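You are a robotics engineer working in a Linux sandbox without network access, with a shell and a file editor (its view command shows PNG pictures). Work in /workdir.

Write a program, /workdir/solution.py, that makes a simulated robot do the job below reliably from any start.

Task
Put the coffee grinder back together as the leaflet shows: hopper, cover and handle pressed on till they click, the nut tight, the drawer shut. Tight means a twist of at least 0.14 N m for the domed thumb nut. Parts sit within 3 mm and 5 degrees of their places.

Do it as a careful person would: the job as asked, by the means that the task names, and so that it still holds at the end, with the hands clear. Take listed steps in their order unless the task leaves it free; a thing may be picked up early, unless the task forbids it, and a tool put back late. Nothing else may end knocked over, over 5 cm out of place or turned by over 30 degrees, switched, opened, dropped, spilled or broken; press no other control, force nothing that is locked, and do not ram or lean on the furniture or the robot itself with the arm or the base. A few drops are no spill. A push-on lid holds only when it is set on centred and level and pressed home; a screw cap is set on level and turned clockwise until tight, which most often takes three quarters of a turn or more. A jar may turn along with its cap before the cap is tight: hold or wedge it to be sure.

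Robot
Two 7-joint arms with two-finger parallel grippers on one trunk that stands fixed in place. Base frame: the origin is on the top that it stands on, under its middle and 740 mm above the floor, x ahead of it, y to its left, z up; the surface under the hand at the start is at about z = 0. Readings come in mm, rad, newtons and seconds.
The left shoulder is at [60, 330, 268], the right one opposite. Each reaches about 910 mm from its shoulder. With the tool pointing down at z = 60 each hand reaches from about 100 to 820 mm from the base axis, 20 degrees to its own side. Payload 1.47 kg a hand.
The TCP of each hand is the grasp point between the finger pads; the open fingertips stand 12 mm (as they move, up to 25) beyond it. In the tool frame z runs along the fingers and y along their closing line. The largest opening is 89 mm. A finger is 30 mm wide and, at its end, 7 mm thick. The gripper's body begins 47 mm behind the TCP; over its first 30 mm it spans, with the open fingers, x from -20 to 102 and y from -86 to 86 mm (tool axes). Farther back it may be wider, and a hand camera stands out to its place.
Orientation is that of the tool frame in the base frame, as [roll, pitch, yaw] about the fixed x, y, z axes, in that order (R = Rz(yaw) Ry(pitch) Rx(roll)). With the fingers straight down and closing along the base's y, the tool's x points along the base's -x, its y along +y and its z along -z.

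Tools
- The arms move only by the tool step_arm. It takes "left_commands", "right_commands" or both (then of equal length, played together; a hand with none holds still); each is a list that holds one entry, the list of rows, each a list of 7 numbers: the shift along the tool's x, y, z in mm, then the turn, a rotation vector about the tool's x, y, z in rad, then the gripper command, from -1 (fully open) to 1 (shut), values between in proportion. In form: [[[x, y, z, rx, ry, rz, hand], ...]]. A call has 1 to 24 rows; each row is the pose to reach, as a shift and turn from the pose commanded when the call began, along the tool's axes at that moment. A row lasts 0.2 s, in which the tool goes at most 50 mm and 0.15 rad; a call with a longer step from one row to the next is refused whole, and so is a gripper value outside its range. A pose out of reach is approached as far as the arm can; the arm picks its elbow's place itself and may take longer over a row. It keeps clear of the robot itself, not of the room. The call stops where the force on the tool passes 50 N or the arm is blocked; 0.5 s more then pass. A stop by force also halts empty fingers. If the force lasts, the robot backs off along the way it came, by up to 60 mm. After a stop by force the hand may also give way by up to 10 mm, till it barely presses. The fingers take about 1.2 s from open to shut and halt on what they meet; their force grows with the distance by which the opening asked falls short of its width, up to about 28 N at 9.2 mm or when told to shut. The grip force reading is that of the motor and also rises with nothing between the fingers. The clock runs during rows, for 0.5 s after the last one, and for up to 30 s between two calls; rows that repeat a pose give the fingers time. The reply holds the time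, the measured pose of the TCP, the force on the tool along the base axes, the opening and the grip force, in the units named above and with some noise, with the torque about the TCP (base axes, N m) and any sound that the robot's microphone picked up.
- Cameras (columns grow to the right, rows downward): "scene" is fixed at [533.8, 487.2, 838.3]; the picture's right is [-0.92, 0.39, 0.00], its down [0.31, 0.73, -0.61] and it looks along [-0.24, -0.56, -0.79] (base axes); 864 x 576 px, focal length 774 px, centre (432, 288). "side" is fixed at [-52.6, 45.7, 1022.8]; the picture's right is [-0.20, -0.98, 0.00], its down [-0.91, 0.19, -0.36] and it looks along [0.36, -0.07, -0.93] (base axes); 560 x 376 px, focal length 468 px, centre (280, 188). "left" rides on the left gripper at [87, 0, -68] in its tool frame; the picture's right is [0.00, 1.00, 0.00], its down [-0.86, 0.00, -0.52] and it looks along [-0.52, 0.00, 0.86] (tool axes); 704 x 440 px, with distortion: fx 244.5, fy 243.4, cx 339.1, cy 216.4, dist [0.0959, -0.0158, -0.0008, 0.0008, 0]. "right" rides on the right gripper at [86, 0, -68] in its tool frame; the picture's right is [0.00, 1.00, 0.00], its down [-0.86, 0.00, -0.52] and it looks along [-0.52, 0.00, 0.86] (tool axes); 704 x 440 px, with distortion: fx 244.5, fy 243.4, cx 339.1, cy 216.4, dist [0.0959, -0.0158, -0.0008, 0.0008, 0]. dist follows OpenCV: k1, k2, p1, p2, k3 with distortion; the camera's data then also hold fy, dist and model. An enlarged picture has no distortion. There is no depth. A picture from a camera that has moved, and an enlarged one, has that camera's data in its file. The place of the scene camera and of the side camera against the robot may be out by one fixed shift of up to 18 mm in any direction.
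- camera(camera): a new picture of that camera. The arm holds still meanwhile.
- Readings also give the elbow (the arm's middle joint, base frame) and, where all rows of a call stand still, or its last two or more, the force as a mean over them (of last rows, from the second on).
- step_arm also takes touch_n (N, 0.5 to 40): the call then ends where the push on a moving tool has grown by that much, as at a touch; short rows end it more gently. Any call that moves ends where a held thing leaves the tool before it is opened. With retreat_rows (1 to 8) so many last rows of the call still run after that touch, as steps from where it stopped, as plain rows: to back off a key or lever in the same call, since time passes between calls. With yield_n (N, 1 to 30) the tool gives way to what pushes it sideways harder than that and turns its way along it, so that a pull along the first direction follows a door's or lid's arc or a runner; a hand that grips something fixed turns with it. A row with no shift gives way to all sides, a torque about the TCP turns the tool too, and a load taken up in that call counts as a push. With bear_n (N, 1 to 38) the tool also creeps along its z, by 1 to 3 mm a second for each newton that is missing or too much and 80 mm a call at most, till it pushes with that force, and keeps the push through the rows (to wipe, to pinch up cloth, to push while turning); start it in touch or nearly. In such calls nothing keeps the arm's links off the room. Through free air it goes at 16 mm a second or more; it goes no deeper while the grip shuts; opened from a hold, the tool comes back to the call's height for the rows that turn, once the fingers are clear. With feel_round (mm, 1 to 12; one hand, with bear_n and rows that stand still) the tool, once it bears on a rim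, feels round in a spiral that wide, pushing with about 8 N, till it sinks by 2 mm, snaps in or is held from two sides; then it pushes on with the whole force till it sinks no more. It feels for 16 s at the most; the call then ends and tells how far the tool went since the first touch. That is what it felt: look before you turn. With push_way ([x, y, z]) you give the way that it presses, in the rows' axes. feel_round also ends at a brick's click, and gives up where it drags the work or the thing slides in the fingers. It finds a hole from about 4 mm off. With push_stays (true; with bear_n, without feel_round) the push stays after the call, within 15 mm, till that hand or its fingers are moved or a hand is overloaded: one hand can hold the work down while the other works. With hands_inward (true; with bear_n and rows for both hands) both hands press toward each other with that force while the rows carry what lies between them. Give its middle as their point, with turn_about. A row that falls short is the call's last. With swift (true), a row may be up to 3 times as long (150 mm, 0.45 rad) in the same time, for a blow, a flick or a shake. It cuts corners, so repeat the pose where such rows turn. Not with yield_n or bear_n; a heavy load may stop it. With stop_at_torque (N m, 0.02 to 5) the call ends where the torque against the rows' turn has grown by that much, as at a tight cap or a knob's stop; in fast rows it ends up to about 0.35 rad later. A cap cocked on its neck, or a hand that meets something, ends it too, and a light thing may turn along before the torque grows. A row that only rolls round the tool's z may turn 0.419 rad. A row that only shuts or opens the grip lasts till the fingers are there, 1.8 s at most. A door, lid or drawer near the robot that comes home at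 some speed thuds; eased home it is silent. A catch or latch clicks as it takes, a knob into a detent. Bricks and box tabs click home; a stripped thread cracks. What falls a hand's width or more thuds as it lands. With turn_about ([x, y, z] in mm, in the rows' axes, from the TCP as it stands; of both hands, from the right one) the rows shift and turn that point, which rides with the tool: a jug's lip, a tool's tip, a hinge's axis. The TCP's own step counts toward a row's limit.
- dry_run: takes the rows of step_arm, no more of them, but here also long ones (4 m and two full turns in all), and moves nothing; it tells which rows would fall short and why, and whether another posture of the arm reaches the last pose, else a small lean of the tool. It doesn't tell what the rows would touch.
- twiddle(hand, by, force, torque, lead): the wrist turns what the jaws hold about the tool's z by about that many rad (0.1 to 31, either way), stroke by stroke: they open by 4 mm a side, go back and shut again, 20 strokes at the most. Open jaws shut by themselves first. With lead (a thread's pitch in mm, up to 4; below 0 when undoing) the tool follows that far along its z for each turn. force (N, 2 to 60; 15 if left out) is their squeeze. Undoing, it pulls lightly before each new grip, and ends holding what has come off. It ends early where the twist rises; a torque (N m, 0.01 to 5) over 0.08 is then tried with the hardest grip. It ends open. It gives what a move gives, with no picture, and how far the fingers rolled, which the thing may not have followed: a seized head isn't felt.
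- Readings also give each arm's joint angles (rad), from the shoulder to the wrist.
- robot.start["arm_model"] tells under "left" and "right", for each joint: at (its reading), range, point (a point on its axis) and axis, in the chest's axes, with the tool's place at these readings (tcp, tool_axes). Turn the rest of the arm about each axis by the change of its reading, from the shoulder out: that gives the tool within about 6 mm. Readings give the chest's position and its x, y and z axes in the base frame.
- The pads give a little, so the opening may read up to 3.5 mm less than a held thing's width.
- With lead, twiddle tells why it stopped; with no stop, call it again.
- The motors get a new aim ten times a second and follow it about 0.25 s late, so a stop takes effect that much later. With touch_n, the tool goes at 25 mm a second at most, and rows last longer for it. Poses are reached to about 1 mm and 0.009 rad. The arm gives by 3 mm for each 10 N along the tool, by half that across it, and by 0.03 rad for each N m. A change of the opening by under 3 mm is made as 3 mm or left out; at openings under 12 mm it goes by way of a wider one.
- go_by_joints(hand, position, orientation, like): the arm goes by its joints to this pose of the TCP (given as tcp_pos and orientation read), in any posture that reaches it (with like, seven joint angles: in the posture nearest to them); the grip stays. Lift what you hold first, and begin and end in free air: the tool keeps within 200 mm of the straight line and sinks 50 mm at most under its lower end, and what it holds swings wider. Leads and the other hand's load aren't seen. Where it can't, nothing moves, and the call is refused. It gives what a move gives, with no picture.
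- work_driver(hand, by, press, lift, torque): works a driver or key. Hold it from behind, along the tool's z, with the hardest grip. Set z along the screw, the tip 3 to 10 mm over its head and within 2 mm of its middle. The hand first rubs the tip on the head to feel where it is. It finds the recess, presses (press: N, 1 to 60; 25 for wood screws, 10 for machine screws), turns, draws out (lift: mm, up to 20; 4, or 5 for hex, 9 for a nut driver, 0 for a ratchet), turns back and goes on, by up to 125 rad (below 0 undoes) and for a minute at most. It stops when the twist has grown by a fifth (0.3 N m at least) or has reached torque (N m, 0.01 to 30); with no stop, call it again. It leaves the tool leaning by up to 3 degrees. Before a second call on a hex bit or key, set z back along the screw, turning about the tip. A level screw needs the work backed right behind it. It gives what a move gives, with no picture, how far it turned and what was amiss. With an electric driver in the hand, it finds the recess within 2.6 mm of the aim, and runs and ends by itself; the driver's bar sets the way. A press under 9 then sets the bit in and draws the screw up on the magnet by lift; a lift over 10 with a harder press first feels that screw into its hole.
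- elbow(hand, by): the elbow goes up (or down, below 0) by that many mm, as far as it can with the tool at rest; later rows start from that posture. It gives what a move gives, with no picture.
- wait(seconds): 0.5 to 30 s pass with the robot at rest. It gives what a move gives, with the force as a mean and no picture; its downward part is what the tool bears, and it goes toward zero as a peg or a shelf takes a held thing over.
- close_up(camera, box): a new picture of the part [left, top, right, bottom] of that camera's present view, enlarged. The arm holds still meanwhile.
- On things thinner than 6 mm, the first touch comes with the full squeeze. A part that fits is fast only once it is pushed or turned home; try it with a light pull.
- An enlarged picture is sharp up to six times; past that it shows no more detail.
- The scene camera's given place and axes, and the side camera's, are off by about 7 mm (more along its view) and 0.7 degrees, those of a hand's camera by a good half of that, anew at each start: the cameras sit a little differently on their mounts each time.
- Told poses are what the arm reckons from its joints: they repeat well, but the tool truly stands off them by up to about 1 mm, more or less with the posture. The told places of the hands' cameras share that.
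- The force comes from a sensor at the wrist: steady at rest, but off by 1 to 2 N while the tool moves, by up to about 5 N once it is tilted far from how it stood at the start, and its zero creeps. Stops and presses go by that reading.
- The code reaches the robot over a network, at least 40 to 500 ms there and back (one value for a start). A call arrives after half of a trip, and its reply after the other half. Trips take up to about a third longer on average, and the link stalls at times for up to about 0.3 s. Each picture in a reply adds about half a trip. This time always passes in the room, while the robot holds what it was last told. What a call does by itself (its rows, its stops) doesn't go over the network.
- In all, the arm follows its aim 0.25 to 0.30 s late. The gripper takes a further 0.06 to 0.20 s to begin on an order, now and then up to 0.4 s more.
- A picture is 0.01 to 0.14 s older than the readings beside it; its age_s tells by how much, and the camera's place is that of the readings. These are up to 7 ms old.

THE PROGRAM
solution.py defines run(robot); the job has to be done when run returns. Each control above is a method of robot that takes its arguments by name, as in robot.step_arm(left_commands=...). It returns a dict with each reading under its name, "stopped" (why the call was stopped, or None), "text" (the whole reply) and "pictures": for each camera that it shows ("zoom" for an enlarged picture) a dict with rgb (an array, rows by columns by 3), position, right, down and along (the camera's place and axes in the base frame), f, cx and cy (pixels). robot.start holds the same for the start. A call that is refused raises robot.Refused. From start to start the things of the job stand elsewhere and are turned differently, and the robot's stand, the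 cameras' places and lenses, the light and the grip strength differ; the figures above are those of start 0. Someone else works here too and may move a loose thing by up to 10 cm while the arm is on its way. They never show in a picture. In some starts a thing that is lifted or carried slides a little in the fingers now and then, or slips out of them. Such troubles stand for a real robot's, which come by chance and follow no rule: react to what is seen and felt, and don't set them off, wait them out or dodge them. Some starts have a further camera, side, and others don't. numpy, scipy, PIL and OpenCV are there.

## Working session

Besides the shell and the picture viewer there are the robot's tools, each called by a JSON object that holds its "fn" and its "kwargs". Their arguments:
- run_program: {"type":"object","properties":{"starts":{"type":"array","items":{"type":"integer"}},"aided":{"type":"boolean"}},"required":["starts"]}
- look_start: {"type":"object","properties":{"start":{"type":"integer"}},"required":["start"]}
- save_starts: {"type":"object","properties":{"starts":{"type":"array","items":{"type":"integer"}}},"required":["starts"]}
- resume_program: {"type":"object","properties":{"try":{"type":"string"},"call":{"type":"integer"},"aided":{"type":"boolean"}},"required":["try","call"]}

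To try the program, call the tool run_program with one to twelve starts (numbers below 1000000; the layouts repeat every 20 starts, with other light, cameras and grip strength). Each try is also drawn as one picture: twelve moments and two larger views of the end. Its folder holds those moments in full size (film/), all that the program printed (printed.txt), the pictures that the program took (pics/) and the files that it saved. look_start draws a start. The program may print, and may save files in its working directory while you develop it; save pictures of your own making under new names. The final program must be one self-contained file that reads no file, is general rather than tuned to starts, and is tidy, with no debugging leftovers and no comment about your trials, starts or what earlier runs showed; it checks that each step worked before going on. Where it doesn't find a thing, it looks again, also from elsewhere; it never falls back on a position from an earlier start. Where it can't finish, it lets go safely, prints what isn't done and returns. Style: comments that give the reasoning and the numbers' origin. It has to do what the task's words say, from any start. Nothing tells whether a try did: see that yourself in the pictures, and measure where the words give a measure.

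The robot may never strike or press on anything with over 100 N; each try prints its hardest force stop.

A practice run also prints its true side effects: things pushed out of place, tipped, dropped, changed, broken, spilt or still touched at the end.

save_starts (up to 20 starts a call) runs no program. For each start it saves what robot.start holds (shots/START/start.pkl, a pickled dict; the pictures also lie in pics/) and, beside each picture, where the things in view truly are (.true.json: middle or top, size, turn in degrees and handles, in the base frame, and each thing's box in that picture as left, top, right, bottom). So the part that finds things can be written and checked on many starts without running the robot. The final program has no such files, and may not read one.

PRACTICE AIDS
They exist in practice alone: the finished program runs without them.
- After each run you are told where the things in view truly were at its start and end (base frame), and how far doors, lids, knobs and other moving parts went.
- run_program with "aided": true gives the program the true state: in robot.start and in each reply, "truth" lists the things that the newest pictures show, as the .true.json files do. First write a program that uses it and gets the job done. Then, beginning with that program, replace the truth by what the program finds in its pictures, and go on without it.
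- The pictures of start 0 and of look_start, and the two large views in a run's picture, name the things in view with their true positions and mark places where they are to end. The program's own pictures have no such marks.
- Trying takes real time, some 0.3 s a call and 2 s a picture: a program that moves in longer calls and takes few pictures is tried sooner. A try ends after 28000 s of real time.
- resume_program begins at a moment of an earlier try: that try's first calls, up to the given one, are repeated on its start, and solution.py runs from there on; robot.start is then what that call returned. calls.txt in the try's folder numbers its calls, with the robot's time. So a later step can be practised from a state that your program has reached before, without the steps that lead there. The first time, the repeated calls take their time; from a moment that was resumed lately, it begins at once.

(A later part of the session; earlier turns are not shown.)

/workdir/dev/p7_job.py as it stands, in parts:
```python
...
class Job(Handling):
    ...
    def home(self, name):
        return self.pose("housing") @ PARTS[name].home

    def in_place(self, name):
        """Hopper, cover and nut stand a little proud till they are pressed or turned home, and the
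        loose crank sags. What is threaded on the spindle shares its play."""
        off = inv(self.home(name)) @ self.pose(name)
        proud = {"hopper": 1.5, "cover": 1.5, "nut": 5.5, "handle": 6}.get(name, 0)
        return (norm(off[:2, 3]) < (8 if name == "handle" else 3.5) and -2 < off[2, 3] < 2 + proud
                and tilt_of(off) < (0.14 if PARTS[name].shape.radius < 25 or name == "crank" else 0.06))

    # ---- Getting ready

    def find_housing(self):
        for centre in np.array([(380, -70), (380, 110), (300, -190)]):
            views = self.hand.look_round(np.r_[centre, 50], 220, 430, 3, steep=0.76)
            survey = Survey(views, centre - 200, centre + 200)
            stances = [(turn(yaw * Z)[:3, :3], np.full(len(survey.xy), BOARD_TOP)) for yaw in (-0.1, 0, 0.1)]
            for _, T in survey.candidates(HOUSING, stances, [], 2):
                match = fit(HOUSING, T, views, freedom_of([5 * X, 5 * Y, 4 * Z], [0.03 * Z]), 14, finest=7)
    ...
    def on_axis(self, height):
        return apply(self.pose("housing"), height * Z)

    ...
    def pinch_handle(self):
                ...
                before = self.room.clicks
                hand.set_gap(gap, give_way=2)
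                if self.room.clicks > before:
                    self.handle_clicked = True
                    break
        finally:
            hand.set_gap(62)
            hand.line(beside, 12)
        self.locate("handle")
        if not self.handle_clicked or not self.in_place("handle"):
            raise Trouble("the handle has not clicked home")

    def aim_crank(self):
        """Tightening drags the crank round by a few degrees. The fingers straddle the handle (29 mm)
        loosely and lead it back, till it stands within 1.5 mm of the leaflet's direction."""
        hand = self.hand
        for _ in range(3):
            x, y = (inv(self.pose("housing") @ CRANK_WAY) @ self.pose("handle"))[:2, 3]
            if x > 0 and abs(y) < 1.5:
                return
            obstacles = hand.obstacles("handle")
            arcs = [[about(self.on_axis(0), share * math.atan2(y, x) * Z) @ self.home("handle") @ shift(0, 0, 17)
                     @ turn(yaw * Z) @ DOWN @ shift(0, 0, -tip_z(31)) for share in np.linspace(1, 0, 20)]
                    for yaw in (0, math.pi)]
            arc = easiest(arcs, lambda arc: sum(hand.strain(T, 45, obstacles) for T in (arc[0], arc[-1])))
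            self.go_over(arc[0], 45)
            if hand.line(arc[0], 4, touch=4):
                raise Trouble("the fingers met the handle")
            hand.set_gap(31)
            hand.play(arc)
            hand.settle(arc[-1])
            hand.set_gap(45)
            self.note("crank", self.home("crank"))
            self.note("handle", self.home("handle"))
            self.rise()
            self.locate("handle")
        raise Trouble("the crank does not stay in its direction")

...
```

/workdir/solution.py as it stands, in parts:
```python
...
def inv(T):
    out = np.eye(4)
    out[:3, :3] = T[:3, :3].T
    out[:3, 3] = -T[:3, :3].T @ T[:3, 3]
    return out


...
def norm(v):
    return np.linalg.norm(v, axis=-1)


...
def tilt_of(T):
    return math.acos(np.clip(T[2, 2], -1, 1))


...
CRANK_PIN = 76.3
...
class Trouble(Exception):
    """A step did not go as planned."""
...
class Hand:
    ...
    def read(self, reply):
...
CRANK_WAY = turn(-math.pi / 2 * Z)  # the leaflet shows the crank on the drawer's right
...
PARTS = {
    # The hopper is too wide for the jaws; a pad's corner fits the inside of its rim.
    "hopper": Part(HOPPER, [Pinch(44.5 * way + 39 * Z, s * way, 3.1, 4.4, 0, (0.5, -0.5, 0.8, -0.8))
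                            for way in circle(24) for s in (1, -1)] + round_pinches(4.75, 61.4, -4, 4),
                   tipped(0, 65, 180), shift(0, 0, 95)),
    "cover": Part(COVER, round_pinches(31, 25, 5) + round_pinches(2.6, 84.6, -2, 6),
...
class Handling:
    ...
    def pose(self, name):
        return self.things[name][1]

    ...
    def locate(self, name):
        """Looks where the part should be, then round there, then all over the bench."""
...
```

```bash
cd /workdir; cat dev/p6_handling.py
```

```text
# ============================================================================
# Finding, picking up and setting down. The left arm has the room for it; the
# right one is hemmed in by the side wall and only helps out.
# ============================================================================

YAWS = wrap(np.arange(24) * math.pi / 12)
HOVER = 45.0
# A fit's support is 0.25 to 0.6 for a part seen close up, and under 0.15 for chance edges.
SURE = 0.2


class Handling:
    def __init__(self, robot):
        self.robot, self.room = robot, Room()
        self.hand, self.helper = Hand(robot, "left", self.room), Hand(robot, "right", self.room)
        self.hand.other, self.helper.other = self.helper, self.hand
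        self.things = self.room.things
        self.last_seen = {}
        self.held = None      # the name and grip of what was picked up
        self.first_seen = None  # its pose in the tool frame as it looked before it was lifted
        self.missed = []      # tool poses at which a pick went wrong
        self.built_in = set()
        self.keep_free = []   # (shape, pose)s of spaces where nothing may be put down

    def pose(self, name):
        return self.things[name][1]

    def note(self, name, T):
        self.things[name] = PARTS[name].shape, T
        self.last_seen[name] = apply(T, PARTS[name].shape.middle)[:2]

    # ---- Finding

    def survey(self, centres):
        views = [view.without(self.room.fixed()) for centre in centres
                 for view in self.hand.look_round(np.r_[centre, 15], 150, 340, 3, steep=0.76)]
        return Survey(views, np.min(centres, 0) - 150, np.max(centres, 0) + 150)

    def cells(self, wide=False):
        """Middles of patches that cover the board and the bench round it, and a ring further out."""
        places = ([(-290, 110), (-290, -130), (-60, -330), (-170, 400), (-20, 370), (150, 290)] if wide else
                  [(20, 220), (-170, 220), (-170, 0), (20, 0), (20, -220), (-170, -220)])
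        return self.room.bench[:2, 3] + places

    def fit_freely(self, name, T, views, reach, finest=3.0):
        part = PARTS[name]
        x, y, z = T[:3, :3].T
        turns = [0.07 * x, 0.07 * y] + ([] if part.round else [0.05 * z])
        match = fit(part.shape, T, views, freedom_of(2.5 * np.eye(3), turns), reach, self.room.others(name), finest)
        # A pose that is sunk into the ground by more than a fit's error is an unlikely one.
        points = apply(match.pose, part.shape.cloud)
        sunk = np.percentile(self.room.ground(points) - points[:, 2], 99)
        match.evidence /= 1 + (max(sunk - 2, 0) / 5) ** 2
        return match

    def matches(self, survey, name, thorough):
        """The places that look most like a part, the best first."""
        shape, others, found = PARTS[name].shape, self.room.others(name), []
        stances = list(survey.stances(self.room, PARTS[name], thorough))
        for _, T in survey.candidates(shape, stances, self.room.others(name, "fixtures"), 5):
            middle = apply(T, shape.middle)
            views = [view for view in survey.views if view.shows(middle + [5 * Z], others).all()]
            views.sort(key=lambda view: -view.pixels_per_mm(middle))
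            if len(views) > 1:
                match = self.fit_freely(name, T, views[:4], 9, 4.5)
                match.evidence /= len(views[:4])
                # No part lies within another one, or in the ground.
                points = apply(match.pose, shape.cloud[::5])
                depths = np.min([other.distance(apply(inv(P), points)) for other, P in others]
                                + [points[:, 2] - self.room.ground(points) + 5], 0)
                inner = [norm(apply(P, other.middle)[:2] - middle[:2]) < 0.5 * other.radius
                         for other, P in self.room.others(name, "fixtures")]
                if np.mean(depths < -3) < 0.15 and not any(inner):
                    found.append(match)
        return sorted(found, key=lambda match: -match.evidence)

    def take_stock(self, names):
        """Finds these parts roughly, so that the arm can keep clear of them."""
        survey = self.survey(self.cells())
        for name in names:
            self.things.pop(name, None)
        for name in names:
            found = self.matches(survey, name, False)
            if not found or found[0].support < SURE:
                found += self.matches(survey, name, True)
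            best = max(found + [Match(None)], key=lambda match: match.evidence)
            if best.support > 0.6 * SURE:
                self.note(name, best.pose)

    def look_closely(self, name, T):
        """Measures a part that should be about at this pose. Tells whether it is there."""
        part, shape = PARTS[name], PARTS[name].shape
        middle = apply(T, shape.middle)
        self.things[name] = shape, T
        views = self.hand.look_round(middle, shape.radius + 22, 165 + shape.radius, 3, 0.5, self.room.others(name))
        del self.things[name]
        # A part that was built in is partly hidden, and is hardly to be mistaken there.
        if name in self.built_in:
            best = self.fit_freely(name, T, views, 9)
            if best.support > 0.6 * SURE:
                self.note(name, best.pose)
                return True
            self.built_in.discard(name)
        bare = [view.without(self.room.fixed()) for view in views]
        best = self.fit_freely(name, T, bare, 9)
        if middle[2] < 70 and (best.support < 1.5 * SURE or not part.round):
            for other in self.matches(Survey(bare, middle[:2] - 36, middle[:2] + 36), name, True)[:2]:
                best = max(best, self.fit_freely(name, other.pose, bare, 3), key=lambda match: match.evidence)
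        if best.support < SURE:
            return False
        self.note(name, self.levelled(name, self.fit_freely(name, best.pose, views, 3), views))
        return True

    def levelled(self, name, match, views):
        """A part that stands nearly level on the ground or on a rest (6 or 8 mm high) does so exactly."""
        part, T = PARTS[name], match.pose
        level = about(apply(T, part.shape.middle), swing(T[:3, 2], Z)) @ T
        gaps = self.room.ground(apply(T, part.shape.middle)) + np.array([0, 6, 8]) - level[2, 3]
        gap = gaps[np.abs(gaps).argmin()]
        if tilt_of(T) * part.shape.radius < 2 and abs(gap) < 2:
            freedom = freedom_of([X, Y], [] if part.round else [0.01 * Z])
            level = fit(part.shape, shift(gap * Z) @ level, views, freedom, 3, self.room.others(name))
            if level.support > 0.75 * match.support:
                return level.pose
        return T

    def locate(self, name):
        """Looks where the part should be, then round there, then all over the bench."""
        if name in self.things and self.look_closely(name, self.pose(name)):
            return
        near = [[self.last_seen[name]]] if name in self.last_seen else []
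        for centres in near + [self.cells(), self.cells(wide=True)]:
            for match in self.matches(self.survey(centres), name, True)[:2]:
                if match.support > 0.6 * SURE and self.look_closely(name, match.pose):
                    return
        raise Trouble(f"the {name} can't be found")

    # ---- Picking up

    def grips(self, name, T):
        """The grips that the hand can take on a part at this pose, from above, the best first."""
        hand, shape = self.hand, PARTS[name].shape
        obstacles, itself = hand.obstacles(name), Obstacles(self.room, [(shape, T)])
        nearby = apply(inv(T), np.vstack([obstacles.cloud, apply(self.room.bench, self.room.BOARD_EDGE)]))
        nearby = nearby[norm(nearby - shape.middle) < shape.radius + 40]
        down, found = -T[2, :3], []
        for pinch in PARTS[name].pinches:
            height = apply(T, pinch.point)[2] - self.room.ground(apply(T, pinch.point))
            for lean in pinch.leans:
                if pinch.axes(lean)[:3, 2] @ down < 0.5:
                    continue
                grip = Grip(pinch, lean, down, height, shape.cloud, nearby)
                tool = T @ grip.pose
                if grip.cost > 20 or self.room.to_ground(hand_points(tool, grip.width)) < 0.3:
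                    continue
                strain = hand.strain(tool, grip.gap, obstacles)
                if strain == math.inf:
                    grip.gap = min(grip.width + 8, WIDEST)
                    strain = hand.strain(tool, grip.gap, obstacles) + 1
                if (strain < math.inf and itself.to_things(tool, fingers(grip.width)[2:] + PALM) > 0.5
                        and all(itself.to_things(shift(h * Z) @ tool, fingers(grip.gap)) > 0.5 for h in (0, 8, 18))
                        and all(hand.strain(shift(h * Z) @ tool, grip.gap, obstacles) < math.inf
                                for h in (20, HOVER))):
                    grip.cost += strain + 3 * sum(norm(tool[:3, 3] - other[:3, 3]) < 15
                                                  and norm(rotvec(inv(other) @ tool)) < 0.35 for other in self.missed)
                    found.append(grip)
        return sorted(found, key=lambda grip: grip.cost)

    def go_over(self, tool, gap, height=HOVER):
        """The fingers are set first, unless they have no room to open where they are."""
        hand = self.hand
        if gap < hand.gap or hand.obstacles().to_hand(hand.T, gap) > 8:
            hand.set_gap(gap)
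        hand.travel(shift(height * Z) @ tool)
        if hand.asked_gap != gap:
            hand.set_gap(gap)

    def pick(self, name, grip):
        hand, (shape, T) = self.hand, self.things[name]
        self.go_over(T @ grip.pose, grip.gap)
        # Someone may have moved it while the arm was on its way.
        view = hand.look(apply(T, shape.middle), shape.radius + 8)
        freedom = freedom_of([1.5 * X, 1.5 * Y], [] if PARTS[name].round else [0.02 * Z])
        seen = fit(shape, T, [view], freedom, 5, self.room.others(name))
        if seen.support < 0.5 * SURE or norm(apply(seen.pose, shape.middle) - apply(T, shape.middle)) > 3.5:
            raise Trouble(f"the {name} is no longer where it was")
        tool = between(T, seen.pose, 0.4) @ grip.pose
        hand.settle(shift(HOVER * Z) @ tool)
        self.missed.append(tool)
        if hand.line(tool, 5, touch=6):
            raise Trouble(f"the fingers met something beside the {name}")
        hand.settle(tool)
        hand.set_gap(0)
        if not grip.width - 4.5 < hand.gap < grip.width + 3.5:
            raise Trouble(f"the fingers missed the {name}")
        self.missed.pop()
        del self.things[name]
        self.built_in.discard(name)
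        self.held, hand.load = (name, grip), (shape, inv(grip.pose))
        seen = self.seen_in_hand(inv(grip.pose))
        self.first_seen = seen.pose if seen.support > 0.75 * SURE else inv(grip.pose)
        self.rise()

    def seen_in_hand(self, held):
        """The match of the held part, in the tool frame. One view can't tell how far off the part is,
        so it is taken to move along its height rather than across the pads."""
        hand, shape = self.hand, self.hand.load[0]
        T = hand.T @ held
        middle, up, closing = apply(T, shape.middle), T[:3, 2], hand.T[:3, 1]
        lever, sideways = middle - apply(hand.T, 15 * Z), np.cross(closing, up)
        turns = np.array([np.r_[np.cross(w, lever), w, np.zeros(6)] for w in (0.06 * closing, 0.015 * sideways)]).T
        freedom = np.hstack([freedom_of([2.5 * up, 0.8 * closing, 0.1 * sideways]), turns])
        match = fit(shape, T, [hand.look(middle, shape.radius + 6)], freedom, 7, self.room.others())
        match.pose = inv(hand.T) @ match.pose
        return match

    def check_load(self):
        """Compares the part in the hand with how it looked there before it was lifted, so that the
        camera's own error drops out. A slip is a slide downward and a turn between the pads."""
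        hand, (shape, _), (name, grip) = self.hand, self.hand.load, self.held
        seen = self.seen_in_hand(self.first_seen)
        if hand.gap < grip.width - 5 or (seen.support < 0.25 * SURE and grip.width < 6):
            hand.load = None
            raise Trouble(f"the {name} is no longer in the fingers")
        held, change = inv(grip.pose), seen.pose @ inv(self.first_seen)
        pads, up = 15 * Z, hand.T[2, :3]
        slide = up @ (apply(change, pads) - pads)
        slip = shift(up * min(slide, 0)) @ about(pads, Y * rotvec(change))
        points = apply(held, shape.cloud)
        if seen.support > 0.75 * SURE and slide < 2 and norm(apply(slip, points) - points).max() > 1.5:
            hand.load = shape, slip @ held

    def rise(self):
        """Straight up, till the hand and its load are clear of what they were close to."""
        hand, obstacles, top = self.hand, self.hand.obstacles(), self.hand.T
        for height in (20, HOVER, 60, 80, 110, 140):
            T = shift(height * Z) @ hand.T
            q = hand.chain.solve(T, hand.q)
            if q is None:
                break
            top = T
            if height >= HOVER and hand.clearance(obstacles, q)[0] > 12:
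                break
        hand.line(top, 12)

    def fetch(self, name, goal_for):
        """Picks a part up with a grip for which goal_for gives a goal, and returns that. Where there
        is none, the part is first set down in a handier place and stance."""
        for _ in range(4):
            for grip in self.grips(name, self.pose(name)):
                goal = None if grip.makeshift else goal_for(grip)
                if goal is not None:
                    self.pick(name, grip)
                    return goal
            self.move_aside(name, goal_for)
        raise Trouble(f"there is no good grip on the {name}")

    # ---- Setting down

    def free_places(self, name, taken):
        """Level places with room round them. The arm has most freedom on the board's left half."""
        radius = PARTS[name].shape.radius
        places = np.array([(x, y, 0.0) for x in range(-260, 90, 20) for y in range(-200, 300, 20)])
        from_best = norm(places - (-110, 120, 0))
        places = apply(self.room.bench, places)
        places[:, 2] = self.room.ground(places)
        level = np.ptp(self.room.ground(places[:, None] + circle(12) * (0.8 * radius + 8)), axis=1) == 0
        room = np.minimum(taken.tree.query(places + 10 * Z)[0] - radius, 45)
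        kept = []
        for place in places[level][np.argsort((0.06 * from_best - room)[level])]:
            if len(kept) < 12 and all(norm(place - other) > 45 for other in kept):
                kept.append(place)
        return kept

    def free_goals(self, name, grips):
        """Grips and poses to go with them: in free places, in the part's handiest stances first."""
        part, obstacles = PARTS[name], self.hand.obstacles(name)
        taken = Obstacles(self.room, self.room.others(name) + (self.keep_free if name != "drawer" else []))
        for rest, place in itertools.product(part.rests, self.free_places(name, taken)):
            stances = [(grip, part.stance(rest, grip)) for grip in grips]
            stances = [(grip, stance) for grip, stance in stances if stance is not None][:6]
            found = []
            for yaw in YAWS[::2]:
                for grip, stance in stances:
                    goal = shift(place) @ turn(yaw * Z) @ stance
                    if taken.to_load(apply(goal, part.shape.cloud[::3])) < 10:
                        break
                    # A part that has to be left lying shows its top to the arm, for the next grip.
                    cost = 3 * (1 - goal[:3, 2] @ (-0.6, 0.8, 0))
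                    if not part.round and rest is part.rests[0]:
                        cost = 0.5 * abs(wrap(yaw - yaw_of(part.home)))
                    cost += grip.cost + self.strain_along(goal @ grip.pose, grip, (0, HOVER), obstacles)
                    if cost < math.inf:
                        found.append((cost, grip, goal))
                        break
            for _, grip, goal in sorted(found, key=lambda f: f[0])[:2 if part.round else 6]:
                yield grip, goal

    def free_goal(self, name, grips, goal_for=None):
        """The first of these from which the part can be taken to its seat, or else be stood up."""
        part, best = PARTS[name], None
        for grip, goal in itertools.islice(self.free_goals(name, grips), 18):
            then = self.grips(name, goal) if goal_for else []
            if tilt_of(goal) < 0.5:
                if not goal_for or any(not other.makeshift and goal_for(other) is not None for other in then):
                    return grip, goal
            elif any(part.stance(part.rests[0], other) is not None for other in then):
                return grip, goal
            best = best or (grip, goal)
        if not best:
            raise NoRoom(f"there is no way to move the {name} to a free place")
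        return best

    def strain_along(self, tool, grip, heights, obstacles):
        """The cost of setting a part down from these heights and letting go of it."""
        cost = 0
        for height in heights:
            cost += self.hand.strain(shift(height * Z) @ tool, min(grip.width + 12, WIDEST), obstacles, 0.3)
            if cost == math.inf:
                break
        return cost

    def move_aside(self, name, goal_for=None):
        grip, goal = self.free_goal(name, self.grips(name, self.pose(name)), goal_for)
        self.pick(name, grip)
        self.put_down(goal)
        self.locate(name)

    def put_down(self, goal):
        hand = self.hand
        hand.travel(shift(HOVER * Z) @ goal @ inv(hand.load[1]))
        self.check_load()
        tool = goal @ inv(hand.load[1])
        hand.line(shift(20 * Z) @ tool, 12)
        if not hand.line(shift(5 * Z) @ tool, 4, touch=4):
            hand.line(shift(-5 * Z) @ tool, 1, touch=3)
        self.release()

    def release(self, built_in=False):
        hand, (name, grip) = self.hand, self.held
        if built_in:
            self.built_in.add(name)
        self.note(name, hand.T @ hand.load[1])
        self.held = hand.load = None
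        hand.set_gap(grip.width + 12)
        self.rise()

    def feed(self, start, end, zero, play, seat, touch=2.5):
        """Moves the held part gently from one pose to the other, and on till it rests, which it has
        to do within seat mm of the end. Where it catches earlier it gives way to a sideways push,
        or else tries places round about, play mm apart. zero is the force that it read in free air."""
        hand = self.hand
        way = end[:3, 3] - start[:3, 3]
        length, way = norm(way), way / norm(way)
        # The pads centre the part along their closing line, so it is more likely off across that.
        across = np.cross(hand.T[:3, 1], way)
        across /= norm(across)
        pattern = [play * (a * across + b * np.cross(way, across)) for a, b in (
            (1, 0), (-1, 0), (0, 1), (0, -1), (2, 0), (-2, 0), (1, 1), (-1, -1), (1, -1), (-1, 1), (3, 0), (-3, 0),
            (0, 2), (0, -2))]

        def tool(depth, offset):
            return shift(offset + depth * way) @ start @ inv(hand.load[1])

        hand.settle(tool(0, 0))
        offset, ledge, deepest = np.zeros(3), -math.inf, -math.inf
        for _ in range(30):
            touched = hand.line(tool(length + 3, offset), 0.9, touch=touch)
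            depth = ((hand.T @ hand.load[1])[:3, 3] - start[:3, 3]) @ way
            if depth > length - seat or not touched:
                return
            push = hand.resting_force() - zero
            # The force reading is off by 1 to 2 N while the hand moves, so a stop may be a false one.
            if norm(push) < 1 and depth > deepest + 0.7:
                deepest = depth
                continue
            hand.line(shift(-2.5 * way) @ hand.T)
            sideways = push - (push @ way) * way
            if norm(sideways) > max(1.5, -0.7 * push @ way):
                offset = offset + 0.6 * play * sideways / norm(sideways)
            else:
                if depth > ledge + 2.5:
                    ledge, tries = depth, [offset + step for step in pattern]
                if not tries:
                    break
                offset = tries.pop(0)
            hand.settle(tool(depth - 2, offset), 3)
        hand.line(tool(-8, offset), 8)
        raise Trouble(f"the {self.held[0]} does not go in")

    def recover(self):
        """Leaves the hand empty and in free air, and what it held on the bench."""
        hand = self.hand
        if self.held and hand.load:
            self.rise()
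            self.put_down(self.free_goal(self.held[0], [self.held[1]])[1])
            return
        if self.held:
            self.last_seen[self.held[0]] = hand.T[:2, 3]
            self.held = None
        if hand.asked_gap == 0:
            hand.set_gap(hand.gap + 14)
        self.rise()
```

```bash
cd /workdir; cat dev/p2_parts.py dev/p4b_search.py dev/p5_parts.py dev/dtail.py dev/b.sh
```

```text
# ----------------------------------------------------------------------------
# The grinder's parts, measured in enlarged pictures. Each has its origin in
# the middle of its underside, z up as it is built in.
# ----------------------------------------------------------------------------

# The drawer's opening faces -x.
HOUSING = Shape([Box((-61.6, 61.6), (-61.6, 61.6), (0, 9.4)), Box((-59, 59), (-59, 59), (85.1, 95)),
                 Box((-52, 52), (36.6, 52), (9.4, 85.1)), Box((-52, 52), (-52, -36.6), (9.4, 85.1)),
                 Box((-52, 52), (-36.6, 36.6), (45, 85.1)), Box((44, 52), (-36.6, 36.6), (9.4, 45))],
                step=4, marks=[ring_mark(21.2, 95)])
# It slides in along +x; the origin lies under the back of its front panel.
DRAWER = Shape([Box((0, 93), (-34.5, 34.5), (0.4, 4.6)), Box((88.7, 93), (-34.5, 34.5), (0.4, 34.7)),
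                Box((0, 93), (30.8, 34.5), (0.4, 34.7)), Box((0, 93), (-34.5, -30.8), (0.4, 34.7)),
                Box((-5.7, 0), (-39.4, 39.4), (0, 38.4)),
                Lathe([(0, 0), (5, 0), (7.9, 11), (7.9, 14), (5, 17.7), (0, 17.7)],
                      shift(-5.7, 0, 18.5) @ turn(-math.pi / 2 * Y))],
               step=3, marks=[[(0, 30.8, 4.6), (88.7, 30.8, 4.6), (88.7, -30.8, 4.6), (0, -30.8, 4.6)]])
RING = Shape([Lathe([(14.7, 0), (19.4, 0), (20.5, 2), (20.5, 22), (26.1, 22), (26.1, 32), (18.6, 32),
                     (14.7, 27.6)])])
SPINDLE = Shape([Lathe([(0, 0), (2.5, 0), (2.5, 8), (8, 8), (13.5, 20), (6, 50), (3.95, 50), (3.95, 128.8),
                        (0, 128.8)]),
                 Box((-2.75, 2.75), (-2.75, 2.75), (128.8, 141)),
                 Lathe([(0, 141), (2.45, 141), (2.45, 151), (1.6, 152.3), (0, 152.3)])], step=1.5)
HOPPER = Shape([Lathe([(28, 0), (30.7, 0), (30.7, 9.5), (39.9, 20.5), (45.4, 33.2), (46.1, 34), (46.1, 43.1),
                       (43, 43.1), (43, 35), (37.2, 21.7), (28, 10.6)])], step=3)
COVER = Shape([Lathe([(4.5, 0), (42.3, 0), (42.3, 5.3), (46.3, 5.3), (41.8, 12), (29.8, 19.5), (13.3, 23.9),
                      (12.1, 37), (4.5, 37)])], step=2.5)
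COLLAR = Shape([Lathe([(4.5, 0), (14.85, 0), (14.85, 8.2), (4.5, 8.2)])], step=1.2)
WASHER = Shape([Lathe([(4.8, 0), (11.05, 0), (11.05, 4), (4.8, 4)])], step=1.2)
# The origin lies under the square hole; the arm runs along +x to the handle's pin.
CRANK_PIN = 76.3
CRANK = Shape([Box((-10.1, 10.1), (-10.1, 10.1), (0, 14.2)), Box((10.1, 84.3), (-6, 6), (0, 7)),
               Lathe([(0, 7), (2.9, 7), (2.9, 22.5), (1.9, 24), (0, 24)], shift(CRANK_PIN, 0, 0))],
              step=1.5, marks=[square_mark(3.13, 14.2), square_mark(3.13, 0)])
NUT = Shape([Lathe([(2.6, 0), (10.8, 0), (10.8, 11.9), (7.9, 18.1), (0, 19), (0, 12), (2.6, 12)])], step=1.2)
HANDLE = Shape([Lathe([(3, 0), (9, 0), (14, 19), (14.5, 25), (11, 32), (0, 34.3), (0, 17), (3, 17)])],
               step=1.5)

# What is fixed to the work board, from the housing's place: the battens round the housing, the
# spindle's holder, and the rests for the crank, the washer and the collar.
BATTENS = [Box(*sides, (0, 6.3)) for s in (1, -1) for sides in itertools.permutations([(63 * s, 73.2 * s), (-45, 45)])]
FIXTURES = Shape(BATTENS + [Lathe([(14.7, 0), (19.5, 0), (19.5, 31), (14.7, 31)], shift(55, -125, 0))]
                 + [Box((-59, -35), (y - 4, y + 4), (0, 8)) for y in (-125, -195)]
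                 + [Box((-10.5, 0.5), (-205, -185), (0, 8)), Box((47.5, 62.5), (-207, -183), (0, 6))], step=3)

# ----------------------------------------------------------------------------
# The gripper in its tool frame, from the data sheet and from side views
# ----------------------------------------------------------------------------

WIDEST = 89.0
PALM = [Box((-26, 26), (-52, 52), (-90, -47)), Box((-40, 38), (-53, 53), (-185, -90)),
        Box((-64, -38), (-19, 19), (-119, -78)),                # the box on its back
        Box((68, 104), (-14, 14), (-88, -48)), Box((30, 80), (-8, 8), (-124, -82))]  # camera, strut


def tip_z(gap):
    """How far the fingertips stand beyond the TCP: they ride on links of 55 mm."""
    return math.sqrt(55 ** 2 - (gap / 2 - 8.6) ** 2) - 30


def fingers(gap):
    """Boxes round the two pads, then round their backs and links."""
    y, z = gap / 2, tip_z(gap)
    one = [(15, y, y + 6.5, z - 38, z), (9, y + 6, y + 13, z - 40, z - 7),
           (15, min(y + 2, 18), y + 17, -47, z - 35), (8, y + 10, y + 30, -70, z - 42),
           (8, y + 30, y + 52 - 10 * gap / WIDEST, -80, z - 55)]
    return [Box((-x, x), (s * y0, s * y1), (z0, z1)) for x, y0, y1, z0, z1 in one for s in (1, -1)]


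# ============================================================================
# Searching the bench for a part
# ============================================================================

class Survey:
    """Wide views of a patch of the bench, prepared for trying a shape at every place in it."""

    GRID, TILE, POINTS, BINS = 4.0, 20, 64, 8
    outlines = {}

    def __init__(self, views, low, high):
        self.views = views
        xs, ys = (np.arange(a, b, self.GRID) for a, b in zip(low, high))
        self.xy = np.stack(np.meshgrid(xs, ys, indexing="ij"), -1).reshape(-1, 2)
        cells = np.stack(np.meshgrid(np.arange(len(xs)), np.arange(len(ys)), indexing="ij"), -1) // self.TILE
        tile = (cells @ [1000, 1]).ravel()
        self.tiles = [np.flatnonzero(tile == t) for t in np.unique(tile)]
        self.maps = [self.edge_maps(view) for view in views]

    def edge_maps(self, view):
        """For each direction, how much clearer than round about an edge runs within 2.5 mm."""
        level = int(np.clip(math.log2(view.scale / 1.1), 0, 3))
        gx, gy = view.slope(level)
        scale = view.scale / 2 ** level
        size = 2 * round(2.2 * scale) + 1
        maps = []
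        for angle in np.arange(self.BINS) * math.pi / self.BINS:
            clear = clearness(gx, gy, math.cos(angle), math.sin(angle))[0]
            clear = cv2.dilate(clear, cv2.getStructuringElement(cv2.MORPH_ELLIPSE, (size, size)))
            clear = cv2.GaussianBlur(clear, (0, 0), scale) - cv2.blur(clear, (round(25 * scale),) * 2)
            clear[[0, -1]] = clear[:, [0, -1]] = 0
            maps.append(clear)
        return np.array(maps), level

    def outline(self, shape, way):
        """Some of the shape's edge points as seen from a direction; kept for each 10 degrees."""
        key = shape, tuple(np.round(6 * way / norm(way)))
        if key not in self.outlines:
            P, tangent = shape.edges(shape.middle + 330 * np.array(key[1]) / norm(key[1]))
            pick = np.linspace(0, len(P) - 1, self.POINTS).astype(int)
            self.outlines[key] = P[pick] - shape.middle, tangent[pick]
        return self.outlines[key]

    def scores(self, shape, R, middles, seen):
        """The match for the shape turned by R with its middle at each place; seen tells for each
        view which places it shows."""
        total = np.zeros(len(middles))
        for view, (maps, level), shown in zip(self.views, self.maps, seen):
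            if not shown.any():
                continue
            back, eye = inv(view.camera), view.camera[:3, 3]
            height, width = maps.shape[1:]
            lens = np.eye(3)
            lens[:2] = np.column_stack([np.diag(view.focal), view.centre + 0.5]) / 2 ** level
            for tile in self.tiles:
                tile = tile[shown[tile]]
                if not len(tile):
                    continue
                centre = middles[tile].mean(0)
                P, tangent = self.outline(shape, (eye - centre) @ R)
                P, tangent = P @ (lens @ back[:3, :3] @ R).T, tangent @ (lens @ back[:3, :3] @ R).T
                A = apply(back, middles[tile]) @ lens.T
                at = A.mean(0) + P
                along = tangent[:, :2] * at[:, 2:] - at[:, :2] * tangent[:, 2:]
                bins = np.round(np.arctan2(along[:, 0], -along[:, 1]) / math.pi * self.BINS).astype(np.int32)
                u, v, w = (a[:, None] + p for a, p in zip(A.T.astype(np.float32), P.T.astype(np.float32)))
                u, v = np.clip(u / w, 0, width - 1).astype(np.int32), np.clip(v / w, 0, height - 1).astype(np.int32)
                total[tile] += maps.ravel().take((bins % self.BINS * height + v) * width + u).mean(1)
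        # Where few views see a place, a good match may be luck.
        return total / (seen.sum(0) + 1.0)

    def candidates(self, shape, stances, others, count):
        """The best few poses that lie apart. A stance is an orientation, and the height of the
        shape's lowest point at each place (NaN where it can't stand like that)."""
        places = np.column_stack([self.xy, np.full(len(self.xy), BOARD_TOP + min(shape.middle[2], 25))])
        seen = np.array([view.shows(places, others) for view in self.views], bool).reshape(-1, len(places))
        for other, T in others:
            seen &= other.distance(apply(inv(T), places)) > 3
        found = []
        for R, lowest in stances:
            possible = ~np.isnan(lowest)
            rise = -((shape.cloud - shape.middle) @ R[2]).min()
            middles = np.column_stack([self.xy, np.nan_to_num(lowest) + rise])
            scores = self.scores(shape, R, middles, seen & possible)
            for _ in range(count):
                best = scores.argmax()
                T = shift(middles[best])
                T[:3, :3] = R
                found.append((scores[best], T @ shift(-shape.middle)))
                scores[norm(self.xy - self.xy[best]) < 20] = 0
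        kept = []
        for score, T in sorted(found, key=lambda f: -f[0]):
            if all(norm(apply(T, shape.middle) - apply(K, shape.middle)) > 14
                   or norm(rotvec(inv(K) @ T)) > 0.6 for _, K in kept):
                kept.append((score, T))
                if len(kept) == count:
                    break
        return kept

    def stances(self, room, part, thorough):
        """The ways in which a part may stand: on the ground, on the fixtures or astride the board's
        edge; if thorough, also tipped over or propped up by anything."""
        shape, beyond = part.shape, self.xy - room.bench[:2, 3]
        beyond = np.column_stack([beyond - room.BOARD.hi[:2], room.BOARD.lo[:2] - beyond])
        at_edge = (beyond.max(1) > -12) & (beyond.max(1) < 0.6 * shape.radius)
        ground = room.ground(self.xy)
        fixtures = cKDTree(apply(room.bench, FIXTURES.cloud)[:, :2]).query(self.xy)[0] < 0.5 * shape.radius + 3
        for down in part.rests if thorough else part.rests[:1]:
            turns = 1 if part.round and abs(down[2]) > 0.99 else int(np.clip(shape.radius, 16, 44))
            for yaw in np.arange(turns) * 2 * math.pi / turns:
                R = (turn(yaw * Z) @ turn(swing(down, -Z)))[:3, :3]
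                yield R, ground
                if shape.radius < 50:
                    yield R, np.where(fixtures, ground + 7.5, np.nan)
                if down[2] > -0.99:
                    continue
                for side, way in enumerate((X, Y, -X, -Y)):
                    for tilt in (0.2, 0.35) if part.round else (0.17,):
                        yield (turn(tilt * np.cross(Z, way))[:3, :3] @ R,
                               np.where(at_edge & (beyond.argmax(1) == side), ground.min(), np.nan))
                if thorough:
                    for tilt in 0.35 * circle(8) if part.round else (0.7 * X, -0.7 * X, 0.22 * Y, -0.22 * Y):
                        yield R @ turn(tilt)[:3, :3], ground


# ============================================================================
# How the parts can be gripped, how they can lie, and where they belong
# ============================================================================

class Pinch:
    """Where the pads can close on a part: the middle of the contact, the closing line, the width
    there, and how far below the middle (above it, if negative) the pads may reach to suit its seat.
    Those with a cost of 5 or more are makeshifts, good enough only to move the part."""

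    def __init__(self, point, closing, width, past, cost=0.0, leans=np.arange(-15, 16) * 0.2):
        self.point, self.closing = np.array(point, float), np.array(closing, float)
        self.width, self.past, self.cost, self.leans = width, past, cost, leans

    def axes(self, lean):
        """The tool's orientation in the part's frame, leaning about the closing line."""
        T, along = np.eye(4), -Z if abs(self.closing[2]) < 0.5 else X
        T[:3, :3] = np.column_stack([np.cross(self.closing, along), self.closing, along])
        return T @ turn(lean * Y)


class Grip:
    """The tool's pose in a part's frame when it is shut on a pinch. The contact lies as far inside
    the pads (30 mm wide) as the pinch, the ground (height mm down), the part's own points
    and those of things nearby allow. These get a margin, as their places are less well known."""

    ACROSS, FROM_TIP = np.arange(-14, 14.5, 0.5)[:, None], np.arange(0.5, 13.1, 0.25)

    def __init__(self, pinch, lean, down, height, own, nearby):
        T = pinch.axes(lean)
        inside = np.minimum(self.FROM_TIP, (15 - np.abs(self.ACROSS)) / 1.5) - 0.01 * np.abs(self.ACROSS)
        for way, most in ((down, height - 0.7), (-Z * np.sign(pinch.past), abs(pinch.past))):
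            x, y, z = way @ T[:3, :3]
            if z > 0.3:
                corner = 15 * abs(x) + abs(y) * (pinch.width / 2 + 7)
                inside = inside * (corner - self.ACROSS * x + self.FROM_TIP * z <= most)
        for points, margin in ((own, 0), (nearby, 2.5)):
            x, y, z = ((points - pinch.point) @ T[:3, :3]).T
            swept = (np.abs(np.abs(y) - pinch.width / 2 - 7) < 5 + margin) & (np.abs(x) < 34) & (z < 15)
            depth = np.where(np.abs(x[swept] + self.ACROSS) < 16 + margin, z[swept], 20)
            inside = inside * (self.FROM_TIP <= depth.min(1, keepdims=True, initial=20) - 1)
        i, j = np.unravel_index(inside.argmax(), inside.shape)
        self.pose = shift(pinch.point) @ T @ shift(-self.ACROSS[i, 0], 0, self.FROM_TIP[j] - tip_z(pinch.width))
        self.width, self.gap, self.makeshift = pinch.width, min(pinch.width + 16, WIDEST), pinch.cost >= 5
        self.lean = math.acos(np.clip(-T[2, 2], -1, 1))
        slant = math.acos(np.clip(down @ T[:3, 2], -1, 1))
        self.cost = pinch.cost + 2 * slant + 2 * self.lean + 2 / max(inside[i, j], 1e-6)


def round_pinches(height, width, past, cost=0.0):
    return [Pinch(height * Z, way, width, past, cost) for way in circle(24) @ turn(math.pi / 24 * Z)[:3, :3]]


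def flat_pinches(point, way, width, past, cost=0.0):
    return [Pinch(point, s * way, width, past, cost) for s in (1, -1)]


def tipped(*degrees):
    return [(math.sin(math.radians(d)), 0, -math.cos(math.radians(d))) for d in degrees]


class Part:
    """rests: the directions in its own frame that can point down as it lies (from its outline and
    centre of mass), the handiest first. home: its place from the housing, as the leaflet shows."""

    def __init__(self, shape, pinches, rests, home, round=True):
        self.shape, self.pinches, self.home, self.round = shape, pinches, home, round
        self.rests = [np.array(down) / norm(down) for down in rests]

    def stance(self, rest, grip):
        """Its pose on this rest, over the origin, or None if the grip can't set it down like that."""
        side = np.cross(Z, grip.pose[:3, 1])
        downs = [rest[2] * Z + s * rest[0] * side for s in (1, -1)] if self.round else [rest]
        down = max(downs, key=lambda d: d @ grip.pose[:3, 2])
        if down @ grip.pose[:3, 2] < 0.5:
            return None
        T = turn(swing(down, -Z)) @ shift(-self.shape.middle)
        T = shift(-apply(T, self.shape.cloud)[:, 2].min() * Z) @ T
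        return T if hand_points(T @ grip.pose, grip.width)[:, 2].min() > 0.3 else None


CRANK_WAY = turn(-math.pi / 2 * Z)  # the leaflet shows the crank on the drawer's right
SPINDLE_TIP = 152.3

# In the order of size, in which they are searched for.
PARTS = {
    # The hopper is too wide for the jaws; a pad's corner fits the inside of its rim.
    "hopper": Part(HOPPER, [Pinch(44.5 * way + 39 * Z, s * way, 3.1, 4.4, 0, (0.5, -0.5, 0.8, -0.8))
                            for way in circle(24) for s in (1, -1)] + round_pinches(4.75, 61.4, -4, 4),
                   tipped(0, 65, 180), shift(0, 0, 95)),
    "cover": Part(COVER, round_pinches(31, 25, 5) + round_pinches(2.6, 84.6, -2, 6),
                  tipped(0, 140, 180), shift(0, 0, 131)),
    # Where there is no room to span the drawer, it is first moved by one of its walls.
    "drawer": Part(DRAWER, flat_pinches((20, 0, 22), Y, 69, 13) + flat_pinches((40, 0, 22), Y, 69, 13, 2)
                   + flat_pinches((20, 0, 17.5), Z, 35, 50, 5) + flat_pinches((90.85, 0, 24), X, 4.3, 13, 5)
                   + flat_pinches((40, 32.65, 24), Y, 3.7, 13, 5) + flat_pinches((40, -32.65, 24), Y, 3.7, 13, 5),
                   [-Z, X, (0.06, 1, 0), (0.06, -1, 0), (0.03, 0, 1)], shift(-52, 0, 10), round=False),
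    "spindle": Part(SPINDLE, round_pinches(116, 7.9, 12) + round_pinches(70, 7.9, 12, 3),
                    tipped(94), shift(0, 0, 53) @ CRANK_WAY),
    "ring": Part(RING, round_pinches(27, 52.2, 2.5) + round_pinches(27, 52.2, 15, 3),
                 tipped(0, 74, 180), shift(0, 0, 73)),
    # Pinched along its length, at an upper corner of its hub, a crank on its side can be stood up.
    "crank": Part(CRANK, flat_pinches((0, 0, 7), Y, 20.2, 5) + flat_pinches((30, 0, 3.5), Y, 12, 2.8, 1.5)
                  + flat_pinches((0, 0, 11.5), X, 20.2, 11, 3) + flat_pinches((CRANK_PIN, 0, 18), X, 5.8, 50, 7)
                  + flat_pinches((0, 6.8, 11), X, 20.2, 10.3, 5) + flat_pinches((0, -6.8, 11), X, 20.2, 10.3, 5)
                  + flat_pinches((0, 0, 7.1), Z, 14.2, 50, 5) + flat_pinches((30, 0, 3.5), Z, 7, 50, 5),
                  [-Z, (0.06, 1, 0), (0.06, -1, 0), (-0.12, 0, 1)], shift(0, 0, 180.2) @ CRANK_WAY, round=False),
    "collar": Part(COLLAR, round_pinches(4.1, 29.7, 3.1), tipped(0, 90), shift(0, 0, 168)),
    "handle": Part(HANDLE, round_pinches(23, 29, 10), tipped(0, 76, 116, 168),
                   CRANK_WAY @ shift(CRANK_PIN, 0, 187.2)),
    "washer": Part(WASHER, round_pinches(2, 22.1, 1.3), tipped(0), shift(0, 0, 176.2)),
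    "nut": Part(NUT, round_pinches(6, 21.6, 4), tipped(0, 90, 115, 174), shift(0, 0, 194.4)),
}


# ---- dev only
import pickle, time, os, sys, traceback
np.set_printoptions(suppress=True,precision=2,linewidth=200)
def desc(T): return f"{T[:3,3].round(1)} y{math.degrees(yaw_of(T)):.1f} t{math.degrees(tilt_of(T)):.1f}"
BYNAME={n:p.shape for n,p in PARTS.items()}; BYNAME.update(fixtures=FIXTURES,housing=HOUSING,runway=Job.RUNWAY)
NAME={id(s):n for n,s in BYNAME.items()}
TRUE={'grounds drawer':'drawer','burr ring':'ring','burr spindle':'spindle','knurled collar':'collar','fibre washer':'washer','grinder crank':'crank','bean hopper':'hopper','hopper cover':'cover','domed thumb nut':'nut','crank handle':'handle','grinder housing':'housing'}
def packed(v): return dict(scale=v.scale,jpg=cv2.imencode('.jpg',v.rgb,[1,97])[1],focal=v.focal,centre=v.centre,tool=v.tool,gap=2*(v.fingers[0].lo[1]+2),told=v.mount.told,true=v.mount.true)
def draw(view,items,w=520,gamma=0.75):
    im=np.ascontiguousarray(view.rgb[:,:,::-1]); im=(255*(im/255.)**gamma).astype(np.uint8)
    k=w/im.shape[1]; im=cv2.resize(im,None,fx=k,fy=k,interpolation=cv2.INTER_AREA)
    for n,(shape,T) in enumerate(items):
        P,_=shape.edges(apply(inv(T),view.camera[:3,3])); P=apply(T,P); P=P[view.shows(P)]
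        for u in (view.project(P)+0.5)*k-0.5: cv2.circle(im,(int(u[0]*8),int(u[1]*8)),7,[(0,255,0),(255,0,255),(255,255,0)][n%3],-1,cv2.LINE_AA,3)
    return im
G=dict(n=0,t=0,truth={},t0=time.time(),job=None,views=[],show=0)
_print=print
def print(*a,**k):
    _print(*a,**k)
    if any(isinstance(e,Exception) and not isinstance(e,Trouble) for e in a): traceback.print_exc(file=sys.stdout)
def log(*a): print(f"[{G['n']} {G['t']:.0f}s]",*a,flush=True)
class Proxy:
    def __init__(s,robot,start): s._r=robot; s.start=start; s.Refused=robot.Refused
    def __getattr__(s,k):
        f=getattr(s._r,k)
        def g(**kw):
            try: r=f(**kw)
            except s.Refused as e: log('REFUSED',k,str(e)[:200]); raise
            G['n']+=1; G['t']=r.get('time',G['t']); G.setdefault('s0',G['t']); real=time.time()-G['t0']
            if real>5400 or (real>900 and real>3.5*(G['t']-G['s0'])): log('TOO SLOW',real); raise SystemExit
            for t in r.get('truth') or []:
                if t['name'] in TRUE: G['truth'][TRUE[t['name']]]=(G['n'],t)
            if r.get('heard'): log('HEARD',r['heard'])
            if r.get('stopped') and 'as much as was asked' not in r['stopped']: log('STOP',k,r['stopped'][:160])
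            if k=='twiddle': log('twiddle',r.get('fingers rolled'),r.get('strokes'),r['left_tcp_pos'],r['left_ft_force'],r['left_torque'],r['left_finger_gap'],r['left_joint angles'][6],'R',r['right_ft_force'],'')
            if k=='twiddle': peek(s)
            return r
        return g
def peek(robot):
    if 'truth' in robot.start or G['truth']:
        robot.camera(camera='scene'); log('  peek',' | '.join(n+' '+tr(n)[5:] for n in('housing','hopper','cover','spindle','crank','nut','handle')))
def tr(name):
    if name in G['truth'] and G['truth'][name][0]>G['n']-12:
        t=G['truth'][name][1]; return f"TRUE {t['centre']} y{t.get('yaw')} t{t.get('tilt',0)}"
    return ''
_fit=fit
def fit(shape,T,views,freedom,reach,others=(),finest=3.0):
    M=_fit(shape,T,views,freedom,reach,others,finest); T2,s=M.pose,M.support; who=sys._getframe(1).f_code.co_name
    if who=='fit_freely': who=sys._getframe(2).f_code.co_name
    if who not in('matches','<genexpr>'):
        n=NAME[id(shape)]; d=apply(T2,shape.middle)-apply(T,shape.middle)
        log(' fit',who,n,f'{s:.2f} e{M.evidence:.0f}',apply(T2,shape.middle).round(1),f'y{math.degrees(yaw_of(T2)):.1f} t{math.degrees(tilt_of(T2)):.1f}','moved',d.round(1),f'{math.degrees(norm(rotvec(inv(T)@T2))):.1f}deg',tr(n))
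        if views and (who!='calibrate' or reach==14) and who!='levelled':
            G['show']+=1; cv2.imwrite(f"show_{G['n']:04d}_{G['show']:03d}_{n}.jpg",np.hstack([draw(v,[(shape,T2)]) for v in views[:3]]))
            pickle.dump(dict(views=[packed(v) for v in views],name=n,T=T,T2=T2,freedom=freedom,reach=reach,others=[(NAME[id(s)],P) for s,P in others],bench=G['job'].room.bench),open(f"show_{G['n']:04d}_{G['show']:03d}_{n}.pkl",'wb'))
    return M
def hook(cls,name,before=None,after=None):
    f=getattr(cls,name)
    def g(self,*a,**k):
        if before: before(self,*a,**k)
        r=f(self,*a,**k)
        if after: after(self,r,*a,**k)
        return r
    setattr(cls,name,g)
hook(Handling,'matches',after=lambda s,r,sv,n,th: log(' matches',n,th,' '.join(f'({m.support:.2f} e{m.evidence:.0f} {apply(m.pose,PARTS[n].shape.middle).round()} t{math.degrees(tilt_of(m.pose)):.0f})' for m in r[:3])))
hook(Handling,'survey',after=lambda s,r,c: pickle.dump(dict(views=[packed(v) for v in r.views],centres=c,others={n:P for n,(_,P) in s.things.items()},bench=s.room.bench),open(f"survey_{G['n']:04d}.pkl",'wb')))
hook(Handling,'pick',before=lambda s,n,g: log('pick',n,f'lean {g.lean:.2f} cost {g.cost:.1f} gap {g.gap:.0f} w {g.width}',g.pose[:3,3]),after=lambda s,r,n,g: log(' gap',s.hand.gap))
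hook(Handling,'put_down',before=lambda s,g: log('put_down',desc(g)))
hook(Handling,'check_load',after=lambda s,r: log(' load',desc(s.held[1].pose@s.hand.load[1]),s.hand.gap,tr(s.held[0])))
hook(Handling,'feed',after=lambda s,r,a,b,*x,**k: log(' fed',s.held[0],((s.hand.T@s.hand.load[1])[:3,3]-b[:3,3]).round(1)))
hook(Hand,'random_route',after=lambda s,r,*a: log(' random route',s.side,r and len(r)))
hook(Hand,'resting_force',after=lambda s,r: log('  force',s.T[:3,3].round(1),r))
hook(Hand,'line',after=lambda s,r,*a,**k: k.get('rest')==2 and log('  push',s.T[:3,3].round(1),s.force))
hook(Job,'calibrate',after=lambda s,r: log('mount',desc(inv(s.hand.mount.told)@s.hand.mount.true)))
hook(Job,'see_spindle',after=lambda s,r: log('spindle tip',s.spindle_tip()-s.on_axis(205.3),desc(s.pose('spindle')),tr('spindle')))
hook(Job,'free_crank',after=lambda s,r: peek(s.robot))
hook(Job,'press',after=lambda s,r,*a,**k: peek(s.robot))
hook(Job,'aim_crank',after=lambda s,r,*a: peek(s.robot))
hook(Job,'pinch_handle',after=lambda s,r,*a: peek(s.robot))
hook(Hand,'set_gap',after=lambda s,r,g,give_way=None: give_way and log('  pinch',g,s.gap,s.T[:3,3].round(1),s.T[:3,1],s.force,s.robot.wait(seconds=0.5)['left_grip_force']))
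def save(job,tag):
    job.robot.wait(seconds=0.5); h=job.hand
    pickle.dump(dict(start=job.robot.start,call=G['n'],things={n:(NAME[id(s)],T) for n,(s,T) in job.things.items()},bench=job.room.bench,true=h.mount.true,asked=(h.asked_gap,job.helper.asked_gap),
        extra={k:v for k,v in job.__dict__.items() if k in('last_seen','handle_clicked','built_in')},clicks=job.room.clicks),open(f'ck_{tag}.pkl','wb'))
    log('CHECKPOINT',tag,f"real {time.time()-G['t0']:.0f} cpu {time.process_time():.0f}")
def restore(robot,path):
    d=pickle.load(open('/workdir/runs/'+path,'rb')); G['n']=d['call']
    job=Job(Proxy(robot,d['start'])); h=job.hand; h.read(robot.start); job.helper.read(robot.start)
    job.things.update({n:(BYNAME[s],T) for n,(s,T) in d['things'].items()}); job.room.bench=d['bench']
    h.mount.true=d['true']; h.asked_gap,job.helper.asked_gap=d['asked']; job.__dict__.update(d['extra']); job.room.clicks=d.get('clicks',len(d['extra'].get('clicked',())))
    return job
def run(robot):
    job=G['job']=restore(robot,RESUME) if RESUME else Job(Proxy(robot,robot.start))
    first=int(RESUME.split('ck_')[1][:-4])+1 if RESUME else 0
    for i,(name,step) in enumerate(job.steps()):
        if first<=i<=LAST:
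            log('=====',name)
            if not job.attempt(step): log('NOT DONE',name); return
            save(job,i)
    log('FINISHED')
#!/bin/bash
# b.sh [resume-checkpoint|-] [last step]
cd /workdir; r=${1:--}; [ "$r" = - ] && r=None || r="'$r'"
(cat dev/p[1-7]*.py dev/dtail.py; echo "RESUME=$r; LAST=${2:-99}") > solution.py; python3 -m pyflakes solution.py 2>/dev/null; python3 -c "exec(open('solution.py').read())"
```

```bash
cd /workdir; python3 - <<'E'
p='dev/p7_job.py'; s=open(p).read()
old=s[s.index('    def in_place(self, name):'):s.index('    # ---- Getting ready')]
new='''    def in_place(self, name):
        """Hopper, cover and nut stand a little proud till they are pressed or turned home, and the
        loose crank sags. The handle goes round with the crank, so only its radius counts."""
        off = inv(self.home(name)) @ self.pose(name)
        aside = norm(off[:2, 3])
        if name == "handle":
            aside = abs(norm((self.pose(name)[:3, 3] - self.on_axis(0))[:2]) - CRANK_PIN) - 1.5
        proud = {"hopper": 1.5, "cover": 1.5, "nut": 5.5, "handle": 6}.get(name, 0)
        return (aside < 3.5 and -2 < off[2, 3] < 2 + proud
                and tilt_of(off) < (0.14 if PARTS[name].shape.radius < 25 or name == "crank" else 0.06))

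'''
s=s.replace(old,new)
s=s.replace('''        for _ in range(3):
            x, y = (inv(self.pose("housing") @ CRANK_WAY) @ self.pose("handle"))[:2, 3]
            if x > 0 and abs(y) < 1.5:
                return
''','''        for done in itertools.count():
            x, y = (inv(self.pose("housing") @ CRANK_WAY) @ self.pose("handle"))[:2, 3]
            if x > 0 and abs(y) < 1.5:
                return
            if done == 3:
                raise Trouble("the crank does not stay in its direction")
''')
s=s.replace('''            self.locate("handle")
        raise Trouble("the crank does not stay in its direction")
''','''            self.locate("handle")
''')
open(p,'w').write(s)
E
dev/b.sh -; grep -n "def aim_crank" -A30 solution.py | head -40
```

```text
2084:    def aim_crank(self):
2085-        """Tightening drags the crank round by a few degrees. The fingers straddle the handle (29 mm)
2086-        loosely and lead it back, till it stands within 1.5 mm of the leaflet's direction."""
2087-        hand = self.hand
2088-        for done in itertools.count():
2089-            x, y = (inv(self.pose("housing") @ CRANK_WAY) @ self.pose("handle"))[:2, 3]
2090-            if x > 0 and abs(y) < 1.5:
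2091-                return
2092-            if done == 3:
2093-                raise Trouble("the crank does not stay in its direction")
2094-            obstacles = hand.obstacles("handle")
2095-            arcs = [[about(self.on_axis(0), share * math.atan2(y, x) * Z) @ self.home("handle") @ shift(0, 0, 17)
2096-                     @ turn(yaw * Z) @ DOWN @ shift(0, 0, -tip_z(31)) for share in np.linspace(1, 0, 20)]
2097-                    for yaw in (0, math.pi)]
2098-            arc = easiest(arcs, lambda arc: sum(hand.strain(T, 45, obstacles) for T in (arc[0], arc[-1])))
2099-            self.go_over(arc[0], 45)
2100-            if hand.line(arc[0], 4, touch=4):
2101-                raise Trouble("the fingers met the handle")
2102-            hand.set_gap(31)
2103-            hand.play(arc)
2104-            hand.settle(arc[-1])
2105-            hand.set_gap(45)
2106-            self.note("crank", self.home("crank"))
2107-            self.note("handle", self.home("handle"))
2108-            self.rise()
2109-            self.locate("handle")
2110-
2111-    # ---- The whole
2112-
2113-    def finish(self):
2114-        """Should the hopper or the cover have popped out since, a push on the cover's dome, with a
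```

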